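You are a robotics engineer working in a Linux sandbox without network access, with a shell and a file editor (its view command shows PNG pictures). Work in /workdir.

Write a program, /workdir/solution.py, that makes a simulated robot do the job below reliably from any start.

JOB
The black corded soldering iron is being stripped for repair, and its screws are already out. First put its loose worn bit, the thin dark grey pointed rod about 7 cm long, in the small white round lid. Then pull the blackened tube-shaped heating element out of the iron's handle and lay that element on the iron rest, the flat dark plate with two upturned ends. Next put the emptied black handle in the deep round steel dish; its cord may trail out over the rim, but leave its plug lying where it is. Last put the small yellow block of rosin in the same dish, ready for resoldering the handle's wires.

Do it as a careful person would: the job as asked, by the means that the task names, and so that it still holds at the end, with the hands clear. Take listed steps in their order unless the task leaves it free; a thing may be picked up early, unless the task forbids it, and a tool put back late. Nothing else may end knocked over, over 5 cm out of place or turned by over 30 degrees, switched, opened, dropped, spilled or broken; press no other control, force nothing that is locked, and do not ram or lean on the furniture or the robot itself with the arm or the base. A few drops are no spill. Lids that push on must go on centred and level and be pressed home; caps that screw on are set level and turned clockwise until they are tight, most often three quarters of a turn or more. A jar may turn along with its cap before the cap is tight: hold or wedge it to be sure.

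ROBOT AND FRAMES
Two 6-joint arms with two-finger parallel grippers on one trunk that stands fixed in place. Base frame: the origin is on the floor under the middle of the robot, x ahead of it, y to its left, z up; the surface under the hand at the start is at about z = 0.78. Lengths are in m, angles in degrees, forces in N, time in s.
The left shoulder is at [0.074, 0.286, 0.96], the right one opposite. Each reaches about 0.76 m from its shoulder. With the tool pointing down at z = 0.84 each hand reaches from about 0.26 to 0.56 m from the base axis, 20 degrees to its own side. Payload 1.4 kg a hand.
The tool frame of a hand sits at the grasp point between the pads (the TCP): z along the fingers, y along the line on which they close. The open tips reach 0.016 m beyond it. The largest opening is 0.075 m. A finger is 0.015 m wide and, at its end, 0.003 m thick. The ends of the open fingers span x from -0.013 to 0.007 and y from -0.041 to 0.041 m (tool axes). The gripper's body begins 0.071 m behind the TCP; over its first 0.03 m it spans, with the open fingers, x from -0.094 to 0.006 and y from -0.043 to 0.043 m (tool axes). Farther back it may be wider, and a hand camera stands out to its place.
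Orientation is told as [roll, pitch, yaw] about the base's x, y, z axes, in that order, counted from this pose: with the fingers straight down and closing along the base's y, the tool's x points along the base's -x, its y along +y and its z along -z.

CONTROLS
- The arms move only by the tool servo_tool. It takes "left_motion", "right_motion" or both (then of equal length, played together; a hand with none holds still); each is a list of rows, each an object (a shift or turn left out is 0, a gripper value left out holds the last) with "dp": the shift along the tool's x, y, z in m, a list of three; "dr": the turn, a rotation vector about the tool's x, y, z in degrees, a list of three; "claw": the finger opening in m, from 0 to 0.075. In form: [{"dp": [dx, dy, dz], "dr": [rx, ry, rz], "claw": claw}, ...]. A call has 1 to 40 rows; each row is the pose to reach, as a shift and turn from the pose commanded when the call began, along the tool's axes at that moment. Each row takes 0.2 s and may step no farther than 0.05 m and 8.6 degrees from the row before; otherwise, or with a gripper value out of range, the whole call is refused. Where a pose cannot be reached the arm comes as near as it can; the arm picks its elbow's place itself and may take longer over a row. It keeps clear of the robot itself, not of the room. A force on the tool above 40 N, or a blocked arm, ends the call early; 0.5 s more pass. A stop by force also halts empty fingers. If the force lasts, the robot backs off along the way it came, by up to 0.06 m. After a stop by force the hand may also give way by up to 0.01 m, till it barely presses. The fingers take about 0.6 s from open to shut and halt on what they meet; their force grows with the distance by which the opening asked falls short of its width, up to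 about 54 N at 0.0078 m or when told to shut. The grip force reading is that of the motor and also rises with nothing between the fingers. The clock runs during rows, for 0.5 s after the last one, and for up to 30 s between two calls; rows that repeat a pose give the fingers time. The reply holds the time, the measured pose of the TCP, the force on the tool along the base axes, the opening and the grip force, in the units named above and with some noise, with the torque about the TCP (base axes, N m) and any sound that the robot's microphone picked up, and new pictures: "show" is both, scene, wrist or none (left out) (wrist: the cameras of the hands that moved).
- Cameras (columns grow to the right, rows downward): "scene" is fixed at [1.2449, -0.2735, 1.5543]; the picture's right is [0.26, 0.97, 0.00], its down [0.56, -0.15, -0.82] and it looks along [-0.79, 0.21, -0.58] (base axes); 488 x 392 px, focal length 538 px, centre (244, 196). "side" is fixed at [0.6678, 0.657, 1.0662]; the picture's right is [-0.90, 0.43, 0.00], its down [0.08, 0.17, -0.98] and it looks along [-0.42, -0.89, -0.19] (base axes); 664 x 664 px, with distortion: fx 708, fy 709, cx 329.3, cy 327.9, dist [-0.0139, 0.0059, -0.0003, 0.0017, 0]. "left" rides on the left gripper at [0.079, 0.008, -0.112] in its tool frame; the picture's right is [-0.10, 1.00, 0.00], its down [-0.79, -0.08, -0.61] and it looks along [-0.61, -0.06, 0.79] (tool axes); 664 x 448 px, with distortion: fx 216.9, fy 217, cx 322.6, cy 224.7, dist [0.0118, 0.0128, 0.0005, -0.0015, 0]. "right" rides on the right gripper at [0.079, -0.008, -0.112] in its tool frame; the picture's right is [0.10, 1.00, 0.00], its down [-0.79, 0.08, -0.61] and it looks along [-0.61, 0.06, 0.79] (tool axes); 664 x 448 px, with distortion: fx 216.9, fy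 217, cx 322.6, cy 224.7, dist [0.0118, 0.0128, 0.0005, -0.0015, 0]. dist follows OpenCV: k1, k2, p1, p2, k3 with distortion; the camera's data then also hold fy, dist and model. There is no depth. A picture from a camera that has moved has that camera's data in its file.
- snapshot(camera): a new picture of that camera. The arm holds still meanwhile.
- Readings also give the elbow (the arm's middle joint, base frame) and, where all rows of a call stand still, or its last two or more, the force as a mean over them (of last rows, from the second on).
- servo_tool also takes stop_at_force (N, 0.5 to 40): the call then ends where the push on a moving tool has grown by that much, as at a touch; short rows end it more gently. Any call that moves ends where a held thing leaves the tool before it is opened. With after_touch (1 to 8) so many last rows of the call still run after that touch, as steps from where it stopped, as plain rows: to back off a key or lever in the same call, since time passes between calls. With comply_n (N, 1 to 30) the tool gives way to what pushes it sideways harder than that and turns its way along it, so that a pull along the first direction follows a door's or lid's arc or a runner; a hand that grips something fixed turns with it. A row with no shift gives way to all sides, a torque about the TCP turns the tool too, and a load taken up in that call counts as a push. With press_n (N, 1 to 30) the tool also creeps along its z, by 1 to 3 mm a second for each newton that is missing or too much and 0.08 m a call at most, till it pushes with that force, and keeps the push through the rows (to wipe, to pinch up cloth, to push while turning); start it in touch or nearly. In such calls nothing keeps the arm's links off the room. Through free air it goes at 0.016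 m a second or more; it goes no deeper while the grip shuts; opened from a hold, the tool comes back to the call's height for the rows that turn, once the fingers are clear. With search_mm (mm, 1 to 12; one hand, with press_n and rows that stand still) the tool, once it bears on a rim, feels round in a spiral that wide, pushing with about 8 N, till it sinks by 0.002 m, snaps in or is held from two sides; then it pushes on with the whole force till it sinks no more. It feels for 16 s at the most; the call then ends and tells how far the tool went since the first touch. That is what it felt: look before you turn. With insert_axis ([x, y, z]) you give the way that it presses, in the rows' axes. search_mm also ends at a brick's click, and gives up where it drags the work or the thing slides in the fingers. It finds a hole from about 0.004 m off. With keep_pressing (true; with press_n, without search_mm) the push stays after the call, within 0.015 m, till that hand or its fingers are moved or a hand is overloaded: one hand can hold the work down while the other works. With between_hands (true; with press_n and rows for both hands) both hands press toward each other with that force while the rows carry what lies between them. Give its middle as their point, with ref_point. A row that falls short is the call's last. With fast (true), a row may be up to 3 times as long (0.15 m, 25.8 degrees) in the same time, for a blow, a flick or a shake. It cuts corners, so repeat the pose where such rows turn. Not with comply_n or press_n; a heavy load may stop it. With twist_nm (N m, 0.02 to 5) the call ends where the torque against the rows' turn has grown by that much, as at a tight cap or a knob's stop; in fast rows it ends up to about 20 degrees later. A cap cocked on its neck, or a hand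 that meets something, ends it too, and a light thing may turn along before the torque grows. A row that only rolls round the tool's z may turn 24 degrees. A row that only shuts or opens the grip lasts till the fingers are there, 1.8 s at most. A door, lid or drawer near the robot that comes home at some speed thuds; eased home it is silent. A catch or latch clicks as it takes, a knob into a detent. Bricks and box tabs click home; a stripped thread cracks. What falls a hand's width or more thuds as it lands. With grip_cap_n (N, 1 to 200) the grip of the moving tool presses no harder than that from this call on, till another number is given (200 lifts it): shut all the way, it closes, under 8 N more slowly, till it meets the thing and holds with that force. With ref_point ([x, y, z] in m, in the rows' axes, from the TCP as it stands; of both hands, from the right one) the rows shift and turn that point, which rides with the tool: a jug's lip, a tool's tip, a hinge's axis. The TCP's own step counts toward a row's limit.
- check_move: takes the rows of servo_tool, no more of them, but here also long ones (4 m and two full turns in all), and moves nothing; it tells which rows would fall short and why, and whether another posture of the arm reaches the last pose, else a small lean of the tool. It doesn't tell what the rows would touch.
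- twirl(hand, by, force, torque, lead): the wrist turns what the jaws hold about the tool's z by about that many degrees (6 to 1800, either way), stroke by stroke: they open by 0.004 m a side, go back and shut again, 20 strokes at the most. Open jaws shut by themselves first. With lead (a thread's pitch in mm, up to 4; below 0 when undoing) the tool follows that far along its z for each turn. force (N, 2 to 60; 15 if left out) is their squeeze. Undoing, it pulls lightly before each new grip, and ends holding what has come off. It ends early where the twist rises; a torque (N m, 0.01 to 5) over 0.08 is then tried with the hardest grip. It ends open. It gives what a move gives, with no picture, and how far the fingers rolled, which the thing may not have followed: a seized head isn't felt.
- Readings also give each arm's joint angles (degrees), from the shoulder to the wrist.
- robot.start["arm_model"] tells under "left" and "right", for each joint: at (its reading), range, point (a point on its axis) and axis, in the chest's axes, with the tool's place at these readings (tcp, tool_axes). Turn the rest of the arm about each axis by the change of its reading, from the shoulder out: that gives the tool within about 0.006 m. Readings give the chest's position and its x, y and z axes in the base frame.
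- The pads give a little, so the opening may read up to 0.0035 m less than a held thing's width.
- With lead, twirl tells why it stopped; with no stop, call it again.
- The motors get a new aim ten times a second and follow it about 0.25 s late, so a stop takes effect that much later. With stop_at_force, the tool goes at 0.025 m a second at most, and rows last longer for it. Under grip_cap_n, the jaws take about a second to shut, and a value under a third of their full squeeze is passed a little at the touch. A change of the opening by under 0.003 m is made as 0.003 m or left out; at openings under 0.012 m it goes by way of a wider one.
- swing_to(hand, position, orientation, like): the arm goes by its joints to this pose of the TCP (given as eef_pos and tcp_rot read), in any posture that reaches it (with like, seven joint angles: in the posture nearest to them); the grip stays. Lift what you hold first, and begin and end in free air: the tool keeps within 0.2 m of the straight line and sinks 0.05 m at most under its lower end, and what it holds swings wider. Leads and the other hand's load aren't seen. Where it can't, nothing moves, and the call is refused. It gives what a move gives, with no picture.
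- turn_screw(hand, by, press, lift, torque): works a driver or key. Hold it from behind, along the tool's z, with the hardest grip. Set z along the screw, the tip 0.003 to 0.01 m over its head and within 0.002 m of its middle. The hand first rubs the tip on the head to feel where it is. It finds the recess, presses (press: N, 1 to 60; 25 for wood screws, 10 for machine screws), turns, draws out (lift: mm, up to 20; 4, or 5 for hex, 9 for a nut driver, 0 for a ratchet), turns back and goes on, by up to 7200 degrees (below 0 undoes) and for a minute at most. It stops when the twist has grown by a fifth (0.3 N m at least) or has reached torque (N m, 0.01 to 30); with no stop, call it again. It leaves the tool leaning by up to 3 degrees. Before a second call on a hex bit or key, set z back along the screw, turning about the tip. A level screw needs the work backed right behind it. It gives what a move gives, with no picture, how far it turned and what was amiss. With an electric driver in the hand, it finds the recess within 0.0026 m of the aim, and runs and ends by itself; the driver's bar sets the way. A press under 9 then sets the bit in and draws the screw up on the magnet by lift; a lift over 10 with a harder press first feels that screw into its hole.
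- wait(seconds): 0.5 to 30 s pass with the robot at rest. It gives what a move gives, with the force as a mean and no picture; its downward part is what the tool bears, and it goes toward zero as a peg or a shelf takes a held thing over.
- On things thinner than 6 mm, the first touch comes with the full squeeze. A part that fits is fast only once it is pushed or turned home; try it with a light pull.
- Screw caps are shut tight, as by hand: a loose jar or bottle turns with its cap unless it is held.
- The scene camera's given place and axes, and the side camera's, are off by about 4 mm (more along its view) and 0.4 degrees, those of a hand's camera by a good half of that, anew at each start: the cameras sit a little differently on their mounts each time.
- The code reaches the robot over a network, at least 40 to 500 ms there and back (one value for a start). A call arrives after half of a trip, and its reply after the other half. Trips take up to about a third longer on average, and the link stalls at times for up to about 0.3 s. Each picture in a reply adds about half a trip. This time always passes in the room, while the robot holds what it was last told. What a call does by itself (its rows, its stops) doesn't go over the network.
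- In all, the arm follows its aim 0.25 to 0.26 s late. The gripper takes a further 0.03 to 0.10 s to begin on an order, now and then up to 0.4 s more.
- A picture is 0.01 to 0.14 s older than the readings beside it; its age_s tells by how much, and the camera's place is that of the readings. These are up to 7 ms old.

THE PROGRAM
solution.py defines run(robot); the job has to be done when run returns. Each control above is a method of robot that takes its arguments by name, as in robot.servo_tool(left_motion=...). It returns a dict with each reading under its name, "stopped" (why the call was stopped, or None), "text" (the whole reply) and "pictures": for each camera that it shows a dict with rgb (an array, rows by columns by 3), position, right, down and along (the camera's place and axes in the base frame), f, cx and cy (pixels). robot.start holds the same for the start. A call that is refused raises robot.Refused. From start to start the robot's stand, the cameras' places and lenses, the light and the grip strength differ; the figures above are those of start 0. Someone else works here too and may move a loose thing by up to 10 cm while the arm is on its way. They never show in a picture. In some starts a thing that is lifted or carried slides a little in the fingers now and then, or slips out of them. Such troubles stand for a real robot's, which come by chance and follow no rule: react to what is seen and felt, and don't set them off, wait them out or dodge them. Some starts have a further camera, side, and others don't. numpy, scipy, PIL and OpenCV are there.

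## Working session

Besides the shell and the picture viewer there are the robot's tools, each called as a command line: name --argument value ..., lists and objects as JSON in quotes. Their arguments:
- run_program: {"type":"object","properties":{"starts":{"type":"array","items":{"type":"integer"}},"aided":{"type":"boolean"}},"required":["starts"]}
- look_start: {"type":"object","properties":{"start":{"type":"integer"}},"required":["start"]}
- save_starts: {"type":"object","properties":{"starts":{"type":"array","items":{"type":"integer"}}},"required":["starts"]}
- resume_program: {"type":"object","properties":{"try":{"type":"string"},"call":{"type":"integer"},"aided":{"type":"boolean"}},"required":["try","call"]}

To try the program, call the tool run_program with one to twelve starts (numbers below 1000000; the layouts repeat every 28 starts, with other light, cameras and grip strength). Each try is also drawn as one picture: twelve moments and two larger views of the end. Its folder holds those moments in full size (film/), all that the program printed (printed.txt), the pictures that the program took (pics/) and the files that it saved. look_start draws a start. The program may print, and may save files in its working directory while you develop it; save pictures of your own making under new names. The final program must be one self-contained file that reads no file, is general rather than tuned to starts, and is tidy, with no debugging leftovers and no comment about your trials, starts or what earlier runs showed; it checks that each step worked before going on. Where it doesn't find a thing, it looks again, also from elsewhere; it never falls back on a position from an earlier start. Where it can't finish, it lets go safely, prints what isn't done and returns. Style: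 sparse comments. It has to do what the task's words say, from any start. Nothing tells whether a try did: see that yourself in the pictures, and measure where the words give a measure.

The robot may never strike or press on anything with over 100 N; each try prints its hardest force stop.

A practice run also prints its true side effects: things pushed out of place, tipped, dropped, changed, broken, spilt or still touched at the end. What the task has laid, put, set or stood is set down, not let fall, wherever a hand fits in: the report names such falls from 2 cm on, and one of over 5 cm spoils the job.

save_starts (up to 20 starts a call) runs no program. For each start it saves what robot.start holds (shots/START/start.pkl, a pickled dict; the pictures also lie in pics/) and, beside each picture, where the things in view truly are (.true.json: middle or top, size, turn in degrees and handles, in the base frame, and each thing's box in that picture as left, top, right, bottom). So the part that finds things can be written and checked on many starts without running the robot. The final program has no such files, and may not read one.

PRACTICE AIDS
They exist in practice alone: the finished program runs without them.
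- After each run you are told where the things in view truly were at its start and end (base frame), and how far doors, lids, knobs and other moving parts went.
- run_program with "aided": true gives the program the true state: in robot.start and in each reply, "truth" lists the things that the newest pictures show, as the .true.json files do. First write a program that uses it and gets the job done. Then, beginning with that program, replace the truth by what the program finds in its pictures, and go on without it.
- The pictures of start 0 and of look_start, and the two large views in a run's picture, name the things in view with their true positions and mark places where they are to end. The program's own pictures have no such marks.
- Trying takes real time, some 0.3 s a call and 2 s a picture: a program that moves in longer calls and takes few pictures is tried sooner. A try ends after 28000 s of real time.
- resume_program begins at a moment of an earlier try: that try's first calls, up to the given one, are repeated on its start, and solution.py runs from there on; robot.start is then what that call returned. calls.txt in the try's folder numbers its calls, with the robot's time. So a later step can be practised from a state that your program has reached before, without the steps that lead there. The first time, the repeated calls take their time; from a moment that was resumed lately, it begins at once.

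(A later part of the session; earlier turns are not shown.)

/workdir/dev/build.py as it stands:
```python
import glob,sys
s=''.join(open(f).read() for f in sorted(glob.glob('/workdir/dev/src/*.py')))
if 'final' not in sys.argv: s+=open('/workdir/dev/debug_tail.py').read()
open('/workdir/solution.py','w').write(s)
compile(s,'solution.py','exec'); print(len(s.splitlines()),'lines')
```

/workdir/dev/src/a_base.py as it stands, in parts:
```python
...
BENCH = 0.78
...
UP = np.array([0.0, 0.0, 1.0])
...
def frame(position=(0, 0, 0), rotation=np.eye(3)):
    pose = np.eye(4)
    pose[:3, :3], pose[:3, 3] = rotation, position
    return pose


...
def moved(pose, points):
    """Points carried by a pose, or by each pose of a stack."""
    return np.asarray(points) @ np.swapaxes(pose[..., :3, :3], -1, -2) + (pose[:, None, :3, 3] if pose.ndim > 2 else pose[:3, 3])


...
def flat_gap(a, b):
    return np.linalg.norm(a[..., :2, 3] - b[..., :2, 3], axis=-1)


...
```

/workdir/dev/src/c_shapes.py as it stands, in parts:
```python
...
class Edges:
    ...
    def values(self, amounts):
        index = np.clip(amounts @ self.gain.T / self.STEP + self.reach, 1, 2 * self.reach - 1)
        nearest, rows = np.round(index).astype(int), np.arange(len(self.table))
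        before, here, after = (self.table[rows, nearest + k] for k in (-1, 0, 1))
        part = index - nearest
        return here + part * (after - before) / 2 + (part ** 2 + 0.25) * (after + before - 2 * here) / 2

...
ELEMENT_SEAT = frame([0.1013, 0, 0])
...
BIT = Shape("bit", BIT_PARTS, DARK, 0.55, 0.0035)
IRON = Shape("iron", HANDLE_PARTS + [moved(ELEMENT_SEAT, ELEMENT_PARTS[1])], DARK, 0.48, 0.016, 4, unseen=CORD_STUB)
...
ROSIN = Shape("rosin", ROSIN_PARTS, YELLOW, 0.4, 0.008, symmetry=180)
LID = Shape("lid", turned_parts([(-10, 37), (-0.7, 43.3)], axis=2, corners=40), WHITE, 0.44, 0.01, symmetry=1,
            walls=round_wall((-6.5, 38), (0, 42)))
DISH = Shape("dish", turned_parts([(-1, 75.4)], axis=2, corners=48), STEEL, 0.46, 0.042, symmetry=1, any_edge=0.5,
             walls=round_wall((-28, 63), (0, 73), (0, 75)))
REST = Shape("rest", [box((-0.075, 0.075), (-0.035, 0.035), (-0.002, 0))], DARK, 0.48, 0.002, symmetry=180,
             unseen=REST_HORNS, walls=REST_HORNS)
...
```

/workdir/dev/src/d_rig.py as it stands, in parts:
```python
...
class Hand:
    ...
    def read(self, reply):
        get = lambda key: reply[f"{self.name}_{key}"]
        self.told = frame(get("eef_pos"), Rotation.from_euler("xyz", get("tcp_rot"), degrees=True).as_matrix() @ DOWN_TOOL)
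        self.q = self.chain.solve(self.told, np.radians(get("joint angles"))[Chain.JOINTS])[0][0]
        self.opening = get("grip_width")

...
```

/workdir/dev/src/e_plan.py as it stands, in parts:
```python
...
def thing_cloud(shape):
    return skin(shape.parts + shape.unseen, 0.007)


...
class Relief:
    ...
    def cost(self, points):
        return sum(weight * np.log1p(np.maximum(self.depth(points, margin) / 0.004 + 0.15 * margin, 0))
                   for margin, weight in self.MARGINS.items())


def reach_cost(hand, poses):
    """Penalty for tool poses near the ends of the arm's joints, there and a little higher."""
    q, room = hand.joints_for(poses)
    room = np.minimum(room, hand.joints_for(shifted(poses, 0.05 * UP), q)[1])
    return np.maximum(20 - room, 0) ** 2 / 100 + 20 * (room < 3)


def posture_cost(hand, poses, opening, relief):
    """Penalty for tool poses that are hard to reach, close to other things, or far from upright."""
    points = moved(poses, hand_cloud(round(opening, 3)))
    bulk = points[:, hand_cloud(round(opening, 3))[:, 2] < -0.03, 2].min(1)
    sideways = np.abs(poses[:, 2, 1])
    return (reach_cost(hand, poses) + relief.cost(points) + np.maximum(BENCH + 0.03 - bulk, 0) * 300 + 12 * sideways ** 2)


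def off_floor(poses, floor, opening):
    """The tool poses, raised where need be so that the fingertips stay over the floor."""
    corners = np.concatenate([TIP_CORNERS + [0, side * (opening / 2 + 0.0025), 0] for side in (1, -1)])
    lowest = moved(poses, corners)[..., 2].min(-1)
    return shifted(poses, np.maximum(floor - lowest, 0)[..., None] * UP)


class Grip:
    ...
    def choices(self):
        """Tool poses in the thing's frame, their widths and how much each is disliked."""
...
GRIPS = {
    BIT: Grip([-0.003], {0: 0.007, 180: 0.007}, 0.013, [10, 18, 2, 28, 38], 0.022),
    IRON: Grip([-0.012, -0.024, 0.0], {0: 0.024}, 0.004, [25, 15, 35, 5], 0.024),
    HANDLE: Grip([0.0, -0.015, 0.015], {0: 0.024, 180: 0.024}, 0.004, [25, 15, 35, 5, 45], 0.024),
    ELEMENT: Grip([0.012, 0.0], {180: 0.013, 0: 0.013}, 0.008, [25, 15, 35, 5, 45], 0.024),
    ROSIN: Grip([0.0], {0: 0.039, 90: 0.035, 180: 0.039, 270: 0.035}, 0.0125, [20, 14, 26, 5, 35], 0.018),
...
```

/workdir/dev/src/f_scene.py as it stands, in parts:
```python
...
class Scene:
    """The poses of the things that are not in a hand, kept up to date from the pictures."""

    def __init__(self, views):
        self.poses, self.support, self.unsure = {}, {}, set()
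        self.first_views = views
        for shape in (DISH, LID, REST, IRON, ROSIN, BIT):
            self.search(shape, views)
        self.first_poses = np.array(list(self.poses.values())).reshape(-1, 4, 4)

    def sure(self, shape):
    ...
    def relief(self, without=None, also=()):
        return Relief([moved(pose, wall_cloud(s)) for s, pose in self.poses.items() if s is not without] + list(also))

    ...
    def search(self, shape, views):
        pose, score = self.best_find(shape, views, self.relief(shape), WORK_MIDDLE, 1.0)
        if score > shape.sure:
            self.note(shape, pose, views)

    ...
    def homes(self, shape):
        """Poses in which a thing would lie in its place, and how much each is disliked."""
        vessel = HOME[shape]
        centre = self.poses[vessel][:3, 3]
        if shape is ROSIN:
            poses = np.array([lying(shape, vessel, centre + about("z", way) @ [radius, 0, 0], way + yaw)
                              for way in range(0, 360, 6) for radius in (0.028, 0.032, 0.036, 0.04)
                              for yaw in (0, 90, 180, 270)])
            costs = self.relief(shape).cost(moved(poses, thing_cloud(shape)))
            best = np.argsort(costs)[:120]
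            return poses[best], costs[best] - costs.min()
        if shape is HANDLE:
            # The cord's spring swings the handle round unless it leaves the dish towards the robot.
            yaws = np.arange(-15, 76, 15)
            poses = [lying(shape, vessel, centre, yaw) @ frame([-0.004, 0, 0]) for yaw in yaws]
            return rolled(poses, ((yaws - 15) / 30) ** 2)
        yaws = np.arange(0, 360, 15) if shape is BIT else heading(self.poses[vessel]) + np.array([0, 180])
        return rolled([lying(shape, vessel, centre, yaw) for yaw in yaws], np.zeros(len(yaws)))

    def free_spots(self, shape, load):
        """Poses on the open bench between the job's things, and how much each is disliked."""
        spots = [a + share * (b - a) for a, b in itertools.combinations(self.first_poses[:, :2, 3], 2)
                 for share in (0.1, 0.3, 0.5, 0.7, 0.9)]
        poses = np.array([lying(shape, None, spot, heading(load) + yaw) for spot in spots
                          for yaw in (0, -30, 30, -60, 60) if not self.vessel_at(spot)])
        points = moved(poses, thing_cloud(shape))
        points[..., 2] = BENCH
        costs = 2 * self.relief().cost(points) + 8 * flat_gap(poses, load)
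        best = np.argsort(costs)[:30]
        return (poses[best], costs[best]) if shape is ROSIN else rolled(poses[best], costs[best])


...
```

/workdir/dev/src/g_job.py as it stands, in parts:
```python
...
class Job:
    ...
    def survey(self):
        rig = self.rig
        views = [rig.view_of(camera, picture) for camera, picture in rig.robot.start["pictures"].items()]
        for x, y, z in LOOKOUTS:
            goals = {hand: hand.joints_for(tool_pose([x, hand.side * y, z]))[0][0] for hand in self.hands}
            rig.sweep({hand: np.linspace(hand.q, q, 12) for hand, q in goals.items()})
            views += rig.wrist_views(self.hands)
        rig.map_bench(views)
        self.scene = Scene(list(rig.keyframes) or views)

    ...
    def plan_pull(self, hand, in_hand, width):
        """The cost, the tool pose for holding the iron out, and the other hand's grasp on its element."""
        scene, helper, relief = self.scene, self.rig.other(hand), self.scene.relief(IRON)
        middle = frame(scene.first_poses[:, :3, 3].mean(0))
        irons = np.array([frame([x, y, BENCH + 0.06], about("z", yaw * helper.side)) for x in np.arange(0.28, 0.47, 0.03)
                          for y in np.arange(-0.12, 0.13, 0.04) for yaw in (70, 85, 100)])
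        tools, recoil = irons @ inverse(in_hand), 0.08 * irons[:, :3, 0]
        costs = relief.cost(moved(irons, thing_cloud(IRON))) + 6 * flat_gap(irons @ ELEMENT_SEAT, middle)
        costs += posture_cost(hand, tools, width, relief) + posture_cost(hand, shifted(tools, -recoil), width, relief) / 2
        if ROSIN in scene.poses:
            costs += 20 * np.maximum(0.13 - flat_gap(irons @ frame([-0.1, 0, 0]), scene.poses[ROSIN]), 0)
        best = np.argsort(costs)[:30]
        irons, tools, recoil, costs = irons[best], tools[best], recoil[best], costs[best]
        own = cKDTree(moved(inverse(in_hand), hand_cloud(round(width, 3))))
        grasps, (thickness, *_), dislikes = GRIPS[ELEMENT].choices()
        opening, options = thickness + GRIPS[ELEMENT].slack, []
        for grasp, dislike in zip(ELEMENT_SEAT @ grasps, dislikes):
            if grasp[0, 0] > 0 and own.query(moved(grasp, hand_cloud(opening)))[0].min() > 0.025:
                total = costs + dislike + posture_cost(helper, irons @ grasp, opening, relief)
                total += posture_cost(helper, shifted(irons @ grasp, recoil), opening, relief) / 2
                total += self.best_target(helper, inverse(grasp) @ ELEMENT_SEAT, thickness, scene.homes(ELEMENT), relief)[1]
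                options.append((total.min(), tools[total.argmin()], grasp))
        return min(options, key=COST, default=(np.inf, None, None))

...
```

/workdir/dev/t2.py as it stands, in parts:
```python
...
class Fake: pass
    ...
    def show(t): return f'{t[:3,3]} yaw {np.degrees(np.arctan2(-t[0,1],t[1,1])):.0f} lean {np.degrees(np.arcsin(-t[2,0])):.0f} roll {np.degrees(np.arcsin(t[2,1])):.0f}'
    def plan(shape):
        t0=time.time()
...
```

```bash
            if self.approach(hand, goal, (0.012, 0.0, 0.0), [shape]):
                self.rig.grip(hand, 0.0)
                if not width - 0.0045 < hand.opening < width + 0.004:
                    raise Setback(f"the fingers did not close on the {shape.name}")
                hand.holding, hand.in_hand = shape, centred(inverse(hand.pose) @ scene.poses.pop(shape))
                self.set_down.discard(shape)
                self.rig.slide(hand, shifted(hand.pose, 0.02 * UP), 0.008)
                self.observe(hand)
                return hand
        raise Setback(f"the {shape.name} does not keep still")

    def put(self, hand, vessel=None):
        """Set a hand's load down in a vessel, or else on the open bench."""
        scene, shape = self.scene, hand.holding
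        watched = [vessel] + [s for s in scene.poses if HOME.get(s) is vessel] if vessel else []
        lift = max(vessel.height - FLOORS[vessel] + 0.012, 0.022) if vessel else 0.022
        for _ in range(5):
            targets = scene.homes(shape) if vessel else scene.free_spots(shape, hand.load)
            target, _ = self.best_target(hand, hand.in_hand, hand.opening, targets, scene.relief())
            anchor = lambda: scene.poses[vessel][:3, 3] if vessel else 0
            offset = shifted(target, -anchor())
            goal = lambda: off_floor(shifted(offset, anchor()) @ inverse(hand.in_hand), scene.floor_at(target), hand.opening)
            self.go(hand, shifted(goal(), lift * UP))
            if self.approach(hand, goal, (lift / 2 + 0.003, 0.005, -0.0015), watched):
                self.let_go(hand)
                self.set_down.add(shape)
                self.observe(hand)
                return
        raise Setback(f"found no steady place for the {shape.name}")

    def let_go(self, hand):
        if hand.holding:
            self.scene.expect(hand.holding, hand.load)
        hand.holding = None
        self.rig.grip(hand, min(hand.opening + 0.011, FULL_OPEN))
        self.rig.slide(hand, shifted(hand.pose, 0.06 * UP), 0.012)

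    # ---- the steps

    def strip(self):
        """Hold the iron out with one hand and pull its element out with the other."""
        rig, hand, helper = self.rig, self.right, self.left
        if helper.holding:
            self.put(helper)
        if not hand.holding:
            self.find(IRON)
            self.pick(IRON, [hand], lambda *grasp: self.plan_pull(*grasp)[0])
        _, tool, grasp = self.plan_pull(hand, hand.in_hand, hand.opening)
        if tool is None:
            self.put(hand)
            raise Setback("the grip on the iron leaves no room for the other hand")
        self.go(hand, tool)
        self.observe(hand)
        (thickness, *_), slack = GRIPS[ELEMENT].widths.values(), GRIPS[ELEMENT].slack
        self.go(helper, hand.load @ grasp @ frame([0, 0, -0.055]), thickness + slack)
        for back in (0.025, 0.0, 0.0):
            self.observe(helper, hand)
            rig.close_in(helper, hand.load @ grasp @ frame([0, 0, -back]), exactly=back == 0)
        rig.grip(helper, 0.0)
        if abs(helper.opening - thickness) > 0.003:
            raise Setback("the fingers did not close on the element")
        helper.holding, helper.in_hand = ELEMENT, centred(inverse(helper.pose) @ hand.load @ ELEMENT_SEAT)
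        self.pull_apart()
        self.observe(helper, hand)

    def pull_apart(self):
        """Draw the hands apart a little at a time, high enough for their recoil."""
        rig, relief, axis = self.rig, self.scene.relief(), self.right.load[:3, 0]
        ways = {self.right: -axis, self.left: axis}
        began = {hand: hand.pose for hand in ways}
        spread_by = lambda gap, lift: {
            hand: hand.way_through(shifted(began[hand], way * gap / 2 + lift * UP), hand.q) for hand, way in ways.items()}
        rig.heard, lift = "", 0.0
        for _ in range(20):
            spread = sum((hand.pose[:3, 3] - began[hand][:3, 3]) @ way for hand, way in ways.items())
            recoils = [moved(hand.true_poses(hand.q + hand.lag)[0], hand.cloud()) for hand in ways]
            lift += max(0, max(map(relief.sunk, recoils)) + 0.012)
            rig.play(spread_by(spread + 0.017, lift), 0.006, keep_load=True)
            if self.came_apart():
                self.right.holding, self.stripped = HANDLE, True
                rig.play(spread_by(0.08, 0), 0.012)
                return
        raise Setback("the element does not come out")

    def came_apart(self):
        gap = apart(self.left.load, self.right.load @ ELEMENT_SEAT)[0]
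        return "pop" in self.rig.heard or gap > 0.06 and not (self.left.empty or self.right.empty)

    def deliver(self, shape):
        scene, vessel = self.scene, HOME[shape]
        self.find(vessel)
        if shape is ELEMENT and not self.stripped:
            self.strip()
        hand = next((hand for hand in self.hands if hand.holding is shape), None)
        if hand is None:
            self.find(shape)
            if not (shape in self.set_down and scene.at_home(shape)):
                targets, relief = scene.homes(shape), scene.relief(shape)
                hand = self.pick(shape, self.hands, lambda *grasp: self.best_target(*grasp, targets, relief)[1])
        if hand:
            if not self.rig.other(hand).holding:
                self.park(self.rig.other(hand))
            self.put(hand, vessel)
        self.check(shape)

    def review(self):
        for hand in self.hands:
            self.park(hand)
        self.observe(*self.hands)
        for shape in STEPS:
            self.check(shape)

    def recover(self):
        """Work out what each hand still has, take the strain off, and look again."""
        left, right = self.hands
        if right.holding is IRON and left.holding is ELEMENT:
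            if self.came_apart():
                right.holding, self.stripped = HANDLE, True
            elif right.empty and not left.empty:
                right.holding, left.holding, left.in_hand = None, IRON, left.in_hand @ inverse(ELEMENT_SEAT)
            else:
                left.holding = None
        for hand in self.hands:
            if hand.holding and hand.empty:
                self.scene.expect(hand.holding, hand.load)
                self.missing.add(hand.holding)
                hand.holding = None
        self.rig.play({hand: hand.q[None] for hand in self.hands}, 0.012)
        for hand in self.hands:
            if not hand.holding and hand.pose[2, 3] < BENCH + 0.1:
                self.let_go(hand)
        self.observe(*self.hands)

    def work(self):
        self.survey()
        setbacks = collections.Counter()
        while max(setbacks.values(), default=0) < TRIES_A_STEP:
            try:
                if setbacks:
                    self.recover()
                for shape in STEPS:
                    if shape not in self.done:
                        self.deliver(shape)
                return self.review()
            except (Setback, self.rig.robot.Refused) as trouble:
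                print(f"Setback: {trouble}.")
                setbacks[len(self.done)] += 1

    def wind_up(self):
        """Set down whatever is still held and take the hands away."""
        for _ in range(3):
            try:
                if any(hand.holding for hand in self.hands) or len(self.done) < len(STEPS):
                    self.recover()
                for hand in self.hands:
                    if hand.holding:
                        self.put(hand)
                    self.park(hand)
                return
            except (Setback, self.rig.robot.Refused) as trouble:
                print(f"Setback: {trouble}.")


def run(robot):
    job = Job(robot)
    try:
        job.work()
    except (Setback, robot.Refused) as trouble:
        print(f"Giving up: {trouble}.")
    job.wind_up()
    undone = [text for shape, text in STEPS.items() if shape not in job.done]
    print(f"Not done: {'; '.join(undone)}." if undone else "All four steps are done.")
E
python3 - <<'E'
def sub(path, old, new, count=1):
    s=open(path).read(); assert old in s, (path, old); open(path,'w').write(s.replace(old,new,count))
p='/workdir/dev/src/a_base.py'
sub(p,"import functools\nimport itertools\n","import collections\nimport functools\nimport itertools\nimport operator\n")
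sub(p,"0.016]])\n\n\nclass Setback","0.016]])\nCOST, SCORE = operator.itemgetter(0), operator.itemgetter(1)\n\n\nclass Setback")
p='/workdir/dev/debug_tail.py'
s=open(p).read()
i=s.index('_SHOWN = {}'); j=s.index('_run = run')
s=s[:i]+'''_SHOWN = {}
def _state(job, out, *a, **k):
    sc_ = job.scene
    for s, p in sc_.poses.items():
        sc = _SCORES.get(s.name, [1])
        if s not in _SHOWN or apart(_SHOWN[s], p)[0] > 0.0015 or s in sc_.unsure or 0 < sc[0] < s.sure:
            print('      ', _err(s.name, p), 'UNSURE' if s in sc_.unsure else '')
            _SHOWN[s] = p
    for h in job.hands:
        if h.holding:
            _SHOWN.pop(h.holding, None)
            if h.holding.name in _SCORES: print('       HELD', _err(h.holding.name, h.load), 'in_hand', h.in_hand[:3, 3] * 1000, f'{np.degrees(np.arcsin(h.in_hand[2, 0])):.1f}')
    _LOG.append(('state', job.rig.robot.n, {'poses': {s.name: p for s, p in sc_.poses.items()}, 'truth': dict(_TRUTH), 'scores': dict(_SCORES),
                 'held': {h.holding.name: h.load for h in job.hands if h.holding}}))
    _SCORES.clear()


def _viewed(rig, view, camera, picture):
    view.n = rig.robot.n
    _VIEWS.append(dict(n=view.n, camera=camera, pose=view.pose, hands={h.name: (h.pose, h.opening) for h in rig.hands.values()}))
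    view.record = _VIEWS[-1]


_locate = Rig.locate
def _located(rig, view):
    hand = rig.hands[view.camera]; before = hand.pose
    _locate(rig, view)
    view.record.update(pose=view.pose, located=view.located); view.record['hands'][hand.name] = (hand.pose, hand.opening)
    print(f"     look[{view.n}] {hand.name} {'' if view.located else 'UNLOCATED '}shift={twist_between(before, hand.pose)[:3] * 1000} {apart(before, hand.pose)[1]:.1f}deg keys={len(rig.keyframes)}")
    return view


def _mapped(rig, out, views):
    for v in views: v.record.update(pose=v.pose, located=v.located)
    print('map', ' '.join(v.camera + ('' if v.located else '-UNLOCATED') for v in views), [(h.name, np.degrees(h.offset)) for h in rig.hands.values()])


def _announce(name):
    inner = getattr(Job, name)
    def outer(self, *a, **k):
        print('==', name, *[x.name for x in a if hasattr(x, 'name')])
        return inner(self, *a, **k)
    setattr(Job, name, outer)


Rig.locate = _located
_wrap(Rig, 'view_of', _viewed)
_wrap(Rig, 'map_bench', _mapped)
_wrap(Job, 'observe', _state)
_wrap(Job, 'survey', _state)
_wrap(Scene, 'search', lambda sc, out, shape, v: v and print('       search', shape.name, sc.sure(shape), _SCORES.get(shape.name, [])[-10:]))
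_wrap(Job, 'choose_grasp', lambda job, out, shape, *a: print('GRASP', shape.name, round(out[0], 2), *((out[1].name, out[2][:3, 3] * 1000, out[2][:3, 2] * 10, out[3]) if out[1] else ())))
for _n in ('pick', 'put', 'strip', 'pull_apart', 'review', 'recover', 'wind_up'): _announce(_n)
'''+s[j:]
s=s.replace("""            if name == 'servo_tool':
""","""            if r.get('stopped'): print('STOPPED', r['stopped'])
            if name == 'servo_tool' and (k.get('show') != 'wrist' or r.get('heard')):
""").replace("for kk, v in k.items() if 'motion' not in kk]","for kk, v in k.items() if 'motion' not in kk and kk != 'show']")
open(p,'w').write(s)
E
python3 dev/build.py
cat > dev/t2.py <<'E'
exec(open('/workdir/dev/lib.py').read())
class Fake: pass
for s in range(4):
    r=Fake(); r.start=start(s)
    job=Job(r); rig=job.rig; V=[rig.view_of(c,p) for c,p in r.start['pictures'].items()]
    rig.map_bench(V); sc=job.scene=Scene(V)
    def show(t): return f'{t[:3,3]} yaw {np.degrees(np.arctan2(-t[0,1],t[1,1])):.0f} lean {np.degrees(np.arcsin(-t[2,0])):.0f} roll {np.degrees(np.arcsin(t[2,1])):.0f}'
    def plan(shape):
        t0=time.time()
        targets,relief=sc.homes(shape),sc.relief(shape)
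        then=lambda h,i,w: job.best_target(h,i,w,targets,relief)[1]
        c,h,g,w=job.choose_grasp(shape,job.hands,then)
        tg,c2=job.best_target(h,inverse(g),w,targets,relief)
        print(s,shape.name,h.name,round(c,2),round(c2,2),show(sc.poses[shape]@g),'->',show(tg@g),round(time.time()-t0,1))
        sc.poses[shape]=tg
    plan(BIT)
    t0=time.time()
    c,h,g,w=job.choose_grasp(IRON,[job.right],lambda *g: job.plan_pull(*g)[0])
    c2,tool,g2=job.plan_pull(h,inverse(g),w)
    print('  iron',round(c,2),round(c2,2),show(sc.poses[IRON]@g),'->',show(tool),'| helper',show(tool@inverse(g)@g2),round(time.time()-t0,1))
    sc.poses.pop(IRON)
    tg,c2=job.best_target(job.left,inverse(g2)@ELEMENT_SEAT,0.013,sc.homes(ELEMENT),sc.relief()); print('  element',round(c2,2),show(tg@inverse(ELEMENT_SEAT)@g2))
    tg,c2=job.best_target(job.right,inverse(g),0.024,sc.free_spots(HANDLE,tool@inverse(g)),sc.relief()); print('  aside',round(c2,2),show(tg@g))
    tg,c2=job.best_target(job.right,inverse(g),0.024,sc.homes(HANDLE),sc.relief()); print('  handle',round(c2,2),show(tg@g),job.right.joints_for(tg@g)[1])
    sc.poses[HANDLE]=tg
    plan(ROSIN); print([sc.at_home(x) for x in (BIT,HANDLE,ROSIN)])
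E
python3 dev/t2.py
```

```text
1630 linesTraceback (most recent call last):
  File "/workdir/dev/t2.py", line 5, in <module>
    job=Job(r); rig=job.rig; V=[rig.view_of(c,p) for c,p in r.start['pictures'].items()]
  File "/workdir/dev/src/g_job.py", line 24, in __init__
    self.scene = Scene([])
                 ~~~~~^^^^
  File "/workdir/dev/src/f_scene.py", line 29, in __init__
    self.search(shape, views)
    ~~~~~~~~~~~^^^^^^^^^^^^^^
  File "/workdir/dev/src/f_scene.py", line 77, in search
    pose, score = self.best_find(shape, views, self.relief(shape), WORK_MIDDLE, 1.0)
                  ~~~~~~~~~~~~~~^^^^^^^^^^^^^^^^^^^^^^^^^^^^^^^^^^^^^^^^^^^^^^^^^^^^
  File "/workdir/dev/src/f_scene.py", line 64, in best_find
    spots = candidates(shape, views, shape.height, near, radius, 6)
  File "/workdir/dev/src/c_shapes.py", line 164, in candidates
    field = [blur(part.astype(np.float32), np.clip(width / 14, 0.3, 1.3)) for part in (field.real, field.imag)]
                  ^^^^^^^^^^^
AttributeError: 'float' object has no attribute 'astype'
```

```bash
cd /workdir; cat > dev/sub.py <<'E'
def sub(path, old, new, count=1):
    path = path if path.startswith('/') else '/workdir/dev/src/' + path
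    s=open(path).read(); assert old in s, (path, old); open(path,'w').write(s.replace(old,new,count))
E
python3 - <<'E'
exec(open('/workdir/dev/sub.py').read())
sub('f_scene.py','''    def __init__(self, views):
        self.poses, self.support, self.unsure = {}, {}, set()
        self.first_views = views
        for shape in (DISH, LID, REST, IRON, ROSIN, BIT):
            self.search(shape, views)
        self.first_poses = np.array(list(self.poses.values())).reshape(-1, 4, 4)
''','''    def __init__(self):
        self.poses, self.support, self.unsure = {}, {}, set()
        self.first_views, self.first_poses = [], np.zeros((0, 4, 4))

    def take_in(self, views):
        for shape in (DISH, LID, REST, IRON, ROSIN, BIT):
            self.search(shape, views)
        self.first_views, self.first_poses = views, np.reshape(list(self.poses.values()), (-1, 4, 4))
''')
sub('g_job.py','Scene([])','Scene()')
sub('g_job.py','self.scene = Scene(list(rig.keyframes) or views)','self.scene.take_in(list(rig.keyframes) or views)')
sub('/workdir/dev/t2.py','sc=job.scene=Scene(V)','sc=job.scene; sc.take_in(V)')
E
python3 dev/build.py; python3 dev/t2.py
```

```text
1632 lines
0 bit left 0.55 0.44 [0.2946 0.0009 0.7965] yaw -0 lean 2 roll 0 -> [0.4888 0.1174 0.8   ] yaw 60 lean 2 roll 0 0.1
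  iron 2.28 1.15 [ 0.304  -0.0765  0.7981] yaw -31 lean 19 roll 0 -> [ 0.4043 -0.1047  0.8439] yaw 100 lean 15 roll -0 | helper [0.3795 0.0361 0.8466] yaw -80 lean 35 roll 0 1.1
  element 0.89 [0.3639 0.2195 0.7998] yaw -0 lean 43 roll 0
  aside 0.13 [ 0.3911 -0.1055  0.7981] yaw 100 lean 19 roll 0
  handle 0.53 [ 0.5021 -0.067   0.8256] yaw 15 lean 9 roll -0 [27.0486]
0 rosin left 3.06 3.0 [ 0.2515 -0.1732  0.7992] yaw -90 lean 26 roll 0 -> [ 0.5168 -0.0201  0.8132] yaw -72 lean 26 roll 0 0.7
[True, True, True]
1 bit left 0.14 0.04 [ 0.3387 -0.0021  0.7963] yaw -0 lean 18 roll 0 -> [0.5371 0.1254 0.7998] yaw -75 lean 18 roll 0 0.3
  iron 0.74 0.28 [ 0.352  -0.0786  0.7974] yaw -32 lean 39 roll 0 -> [ 0.4346 -0.1059  0.8433] yaw 100 lean 35 roll -0 | helper [0.4097 0.0349 0.8473] yaw -80 lean 25 roll -0 1.7
  element 0.13 [0.4135 0.2174 0.8007] yaw 0 lean 32 roll 0
  aside 0.18 [ 0.4404 -0.109   0.7974] yaw 100 lean 39 roll 0
  handle 0.02 [ 0.5502 -0.0681  0.8252] yaw 15 lean 30 roll -0 [46.0218]
1 rosin left 8.73 8.37 [ 0.3003 -0.1747  0.7982] yaw -88 lean 35 roll 0 -> [ 0.5599 -0.0172  0.8122] yaw -66 lean 35 roll 0 0.5
[True, True, True]
2 bit left 0.14 0.04 [0.338  0.0977 0.7963] yaw -0 lean 18 roll 0 -> [0.5311 0.2178 0.7998] yaw 0 lean 18 roll 0 0.2
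  iron 0.68 0.22 [0.3504 0.0202 0.7974] yaw -32 lean 39 roll -0 -> [ 0.4346 -0.0259  0.8433] yaw 100 lean 35 roll -0 | helper [0.4097 0.1149 0.8473] yaw -80 lean 25 roll -0 1.3
  element 0.13 [0.4127 0.3169 0.8007] yaw -0 lean 32 roll 0
  aside 0.26 [ 0.4255 -0.0093  0.7974] yaw 70 lean 39 roll -0
  handle 0.61 [0.5496 0.0286 0.8251] yaw 14 lean 29 roll 12 [27.6228]
2 rosin left 3.8 3.75 [ 0.299  -0.0771  0.7992] yaw -91 lean 26 roll 0 -> [0.5642 0.0802 0.8132] yaw -72 lean 26 roll 0 0.6
[True, True, True]
3 bit left 0.14 0.04 [0.3397 0.0522 0.7963] yaw 0 lean 18 roll 0 -> [0.5381 0.1793 0.7998] yaw -75 lean 18 roll 0 0.3
  iron 0.68 0.22 [ 0.3519 -0.0248  0.7974] yaw -32 lean 39 roll -0 -> [ 0.4646 -0.0659  0.8433] yaw 100 lean 35 roll -0 | helper [0.4397 0.0749 0.8473] yaw -80 lean 25 roll 0 1.3
  element 0.13 [0.4141 0.2713 0.8007] yaw -0 lean 32 roll 0
  aside 0.34 [ 0.4407 -0.0557  0.7974] yaw 100 lean 39 roll -0
  handle 0.02 [ 0.5511 -0.0163  0.8252] yaw 15 lean 29 roll 0 [37.977]
3 rosin left 4.09 4.03 [ 0.3014 -0.1216  0.7992] yaw -90 lean 26 roll 0 -> [0.5572 0.0308 0.8132] yaw -60 lean 26 roll 0 0.6
[True, True, True]
```

```bash
cd /workdir; python3 - <<'E'
exec(open('/workdir/dev/sub.py').read())
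sub('f_scene.py','frame([-0.004, 0, 0])','frame([-0.005, -0.006, 0])')
sub('f_scene.py','((yaws - 15) / 30) ** 2','((yaws - 28) / 30) ** 2')
sub('f_scene.py','''        points = moved(poses, thing_cloud(shape))
        points[..., 2] = BENCH
        costs = 2 * self.relief().cost(points) + 8 * flat_gap(poses, load)
''','''        costs = 2 * self.relief().crowding(moved(poses, thing_cloud(shape))) + 8 * flat_gap(poses, load)
''')
sub('e_plan.py','''

def reach_cost''','''
    def crowding(self, points):
        """The cost that the points would have down on the bench."""
        return self.cost(points * [1, 1, 0] + BENCH * UP)


def reach_cost''')
sub('g_job.py','''costs = relief.cost(moved(irons, thing_cloud(IRON))) + 6 * flat_gap(irons @ ELEMENT_SEAT, middle)''',
 '''costs = relief.crowding(moved(irons, thing_cloud(IRON))) + 8 * flat_gap(irons @ ELEMENT_SEAT, middle)''')
sub('g_job.py','20 * np.maximum(0.13 -','20 * np.maximum(0.11 -')
s=open('/workdir/dev/t2.py').read()
s+='''    rel=sc.relief(ROSIN); P,C=sc.homes(ROSIN); G,W,D=GRIPS[ROSIN].choices()
    for h in job.hands:
        rows=[]
        for g,w in zip(G,W):
            T=off_floor(P@g,0.794,w); rc=reach_cost(h,T); pc=posture_cost(h,T,w+.008,rel); k=(pc+C).argmin()
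            rows.append((round((pc+C)[k],2),round(rc[k],2),round(C[k],2),w,show(T[k]),round(reach_cost(h,(ROSIN0@g)[None])[0],1)))
        for r_ in sorted(rows)[:16:4]: print('     ',h.name,*r_)
'''
s=s.replace("    plan(ROSIN);","    ROSIN0=sc.poses[ROSIN]; plan(ROSIN);")
open('/workdir/dev/t2.py','w').write(s)
E
python3 dev/t2.py
```

```text
0 bit left 0.55 0.44 [0.2946 0.0009 0.7965] yaw -0 lean 2 roll 0 -> [0.4888 0.1174 0.8   ] yaw 60 lean 2 roll 0 0.1
  iron 2.32 1.19 [ 0.304  -0.0765  0.7981] yaw -31 lean 19 roll 0 -> [ 0.4043 -0.1047  0.8439] yaw 100 lean 15 roll -0 | helper [0.3795 0.0361 0.8466] yaw -80 lean 35 roll 0 1.1
  element 0.89 [0.3639 0.2195 0.7998] yaw -0 lean 43 roll 0
  aside 0.13 [ 0.3911 -0.1055  0.7981] yaw 100 lean 19 roll 0
  handle 0.39 [ 0.5071 -0.0795  0.8257] yaw 30 lean 9 roll -0 [27.9168]
0 rosin left 1.25 1.19 [ 0.2515 -0.1732  0.7992] yaw -90 lean 26 roll 0 -> [ 0.5089 -0.0236  0.8132] yaw -60 lean 26 roll 0 0.7
[True, True, True]
      left 0.7 0.0 0.01 0.039 [ 0.5128 -0.0217  0.8132] yaw -66 lean 26 roll 0 0.0
      left 2.01 0.0 0.0 0.039 [ 0.5081 -0.0222  0.8122] yaw -60 lean 35 roll 0 0.0
      left 3.39 2.39 0.08 0.039 [ 0.5027 -0.0296  0.8137] yaw -48 lean 20 roll 0 0.0
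      left 141.49 141.0 0.0 0.039 [ 0.5132 -0.031   0.8141] yaw 120 lean 14 roll 0 0.6
      right 1.59 0.8 0.08 0.039 [ 0.5019 -0.0287  0.8132] yaw -48 lean 26 roll 0 0.1
      right 2.75 1.75 0.08 0.039 [ 0.5027 -0.0296  0.8137] yaw -48 lean 20 roll 0 0.0
      right 4.7 0.18 3.71 0.035 [ 0.4967 -0.0299  0.8137] yaw -42 lean 20 roll 0 0.0
      right 5.45 1.18 1.84 0.039 [ 0.4982 -0.0367  0.8145] yaw 144 lean 5 roll 0 0.0
1 bit left 0.14 0.04 [ 0.3387 -0.0021  0.7963] yaw -0 lean 18 roll 0 -> [0.5371 0.1254 0.7998] yaw -75 lean 18 roll 0 0.2
  iron 0.77 0.31 [ 0.352  -0.0786  0.7974] yaw -32 lean 39 roll 0 -> [ 0.4277 -0.1462  0.8433] yaw 85 lean 35 roll -0 | helper [ 0.4402 -0.0038  0.8473] yaw -95 lean 25 roll -0 1.5
  element 0.13 [0.4135 0.2174 0.8007] yaw 0 lean 32 roll 0
  aside 0.21 [ 0.4375 -0.1475  0.7974] yaw 85 lean 39 roll 0
  handle 0.02 [ 0.5553 -0.081   0.8253] yaw 30 lean 30 roll -0 [46.7066]
1 rosin left 2.81 2.45 [ 0.3003 -0.1747  0.7982] yaw -88 lean 35 roll 0 -> [ 0.5575 -0.023   0.8122] yaw -60 lean 35 roll 0 0.5
[True, True, True]
      left 1.31 0.0 0.05 0.039 [ 0.5595 -0.0264  0.8122] yaw -60 lean 35 roll 0 141.0
      left 141.5 141.0 0.0 0.039 [ 0.5626 -0.0318  0.8141] yaw 120 lean 14 roll 0 141.0
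      left 141.64 141.0 0.05 0.039 [ 0.5603 -0.0279  0.8132] yaw -60 lean 26 roll 0 0.2
      left 141.89 141.0 0.55 0.035 [ 0.5632 -0.0329  0.8137] yaw 120 lean 20 roll 0 0.0
      right 8.42 2.66 3.47 0.035 [ 0.5441 -0.035   0.8122] yaw -36 lean 35 roll 0 0.0
      right 14.68 0.26 1.6 0.035 [ 0.5578 -0.026   0.8132] yaw 24 lean 26 roll 0 0.0
      right 43.65 26.07 1.98 0.035 [ 0.5442 -0.0403  0.8137] yaw 54 lean 20 roll 0 0.0
      right 141.5 141.0 0.0 0.039 [ 0.5626 -0.0318  0.8141] yaw 120 lean 14 roll 0 0.0
2 bit left 0.14 0.04 [0.338  0.0977 0.7963] yaw -0 lean 18 roll 0 -> [0.5311 0.2178 0.7998] yaw 0 lean 18 roll 0 0.2
  iron 0.69 0.23 [0.3504 0.0202 0.7974] yaw -32 lean 39 roll -0 -> [ 0.4277 -0.0262  0.8433] yaw 85 lean 35 roll -0 | helper [0.4402 0.1162 0.8473] yaw -95 lean 25 roll -0 1.3
  element 0.13 [0.4127 0.3169 0.8007] yaw -0 lean 32 roll 0
  aside 0.26 [ 0.4323 -0.0108  0.7974] yaw 85 lean 39 roll -0
  handle 0.8 [0.5502 0.0225 0.8252] yaw 14 lean 29 roll 12 [29.377]
2 rosin left 1.87 1.81 [ 0.299  -0.0771  0.7992] yaw -91 lean 26 roll 0 -> [0.5614 0.0748 0.8132] yaw -66 lean 26 roll 0 0.5
[True, True, True]
      left 0.89 0.03 0.05 0.039 [0.5614 0.0748 0.8132] yaw -66 lean 26 roll 0 0.0
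      left 2.1 0.0 0.05 0.039 [0.5607 0.0764 0.8122] yaw -66 lean 35 roll 0 0.0
      left 5.09 0.73 2.23 0.039 [0.5522 0.0728 0.8137] yaw -54 lean 20 roll 0 0.0
      left 141.54 141.0 0.02 0.039 [0.5681 0.0683 0.8141] yaw 108 lean 14 roll 0 0.0
      right 18.64 0.42 2.23 0.035 [0.549  0.0651 0.8122] yaw 36 lean 35 roll 0 0.0
      right 141.54 141.0 0.02 0.039 [0.5681 0.0683 0.8141] yaw 108 lean 14 roll 0 0.0
      right 141.74 141.0 0.05 0.039 [0.5641 0.0688 0.8145] yaw 114 lean 5 roll 0 0.0
      right 142.22 141.0 0.73 0.035 [0.5681 0.0683 0.8141] yaw 108 lean 14 roll 0 0.0
3 bit left 0.14 0.04 [0.3397 0.0522 0.7963] yaw 0 lean 18 roll 0 -> [0.5381 0.1793 0.7998] yaw -75 lean 18 roll 0 0.3
  iron 0.69 0.23 [ 0.3519 -0.0248  0.7974] yaw -32 lean 39 roll -0 -> [ 0.4277 -0.0662  0.8433] yaw 85 lean 35 roll -0 | helper [0.4402 0.0762 0.8473] yaw -95 lean 25 roll 0 1.2
  element 0.13 [0.4141 0.2713 0.8007] yaw -0 lean 32 roll 0
  aside 0.23 [ 0.4338 -0.056   0.7974] yaw 85 lean 39 roll -0
  handle 0.02 [ 0.5562 -0.0292  0.8253] yaw 30 lean 29 roll 0 [40.5738]
3 rosin left 1.59 1.54 [ 0.3014 -0.1216  0.7992] yaw -90 lean 26 roll 0 -> [0.5555 0.0249 0.8132] yaw -54 lean 26 roll 0 0.5
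[True, True, True]
      left 0.99 0.24 0.05 0.039 [0.5555 0.0249 0.8132] yaw -54 lean 26 roll 0 0.0
      left 1.54 0.24 0.58 0.035 [0.5555 0.0249 0.8132] yaw -54 lean 26 roll 0 0.0
      left 141.5 141.0 0.0 0.039 [0.5634 0.0199 0.8141] yaw 120 lean 14 roll 0 0.0
      left 141.69 141.0 0.07 0.039 [0.5645 0.0181 0.8145] yaw 120 lean 5 roll 0 0.2
      right 14.17 0.0 0.03 0.035 [0.562  0.0234 0.8122] yaw 18 lean 35 roll 0 0.0
      right 18.23 1.7 1.47 0.035 [0.5465 0.0141 0.8132] yaw 48 lean 26 roll 0 0.0
      right 141.5 141.0 0.0 0.039 [0.5634 0.0199 0.8141] yaw 120 lean 14 roll 0 0.0
      right 141.69 141.0 0.07 0.039 [0.5645 0.0181 0.8145] yaw 120 lean 5 roll 0 0.0
```

```bash
cd /workdir; python3 dev/build.py
```

```text
1634 lines
```

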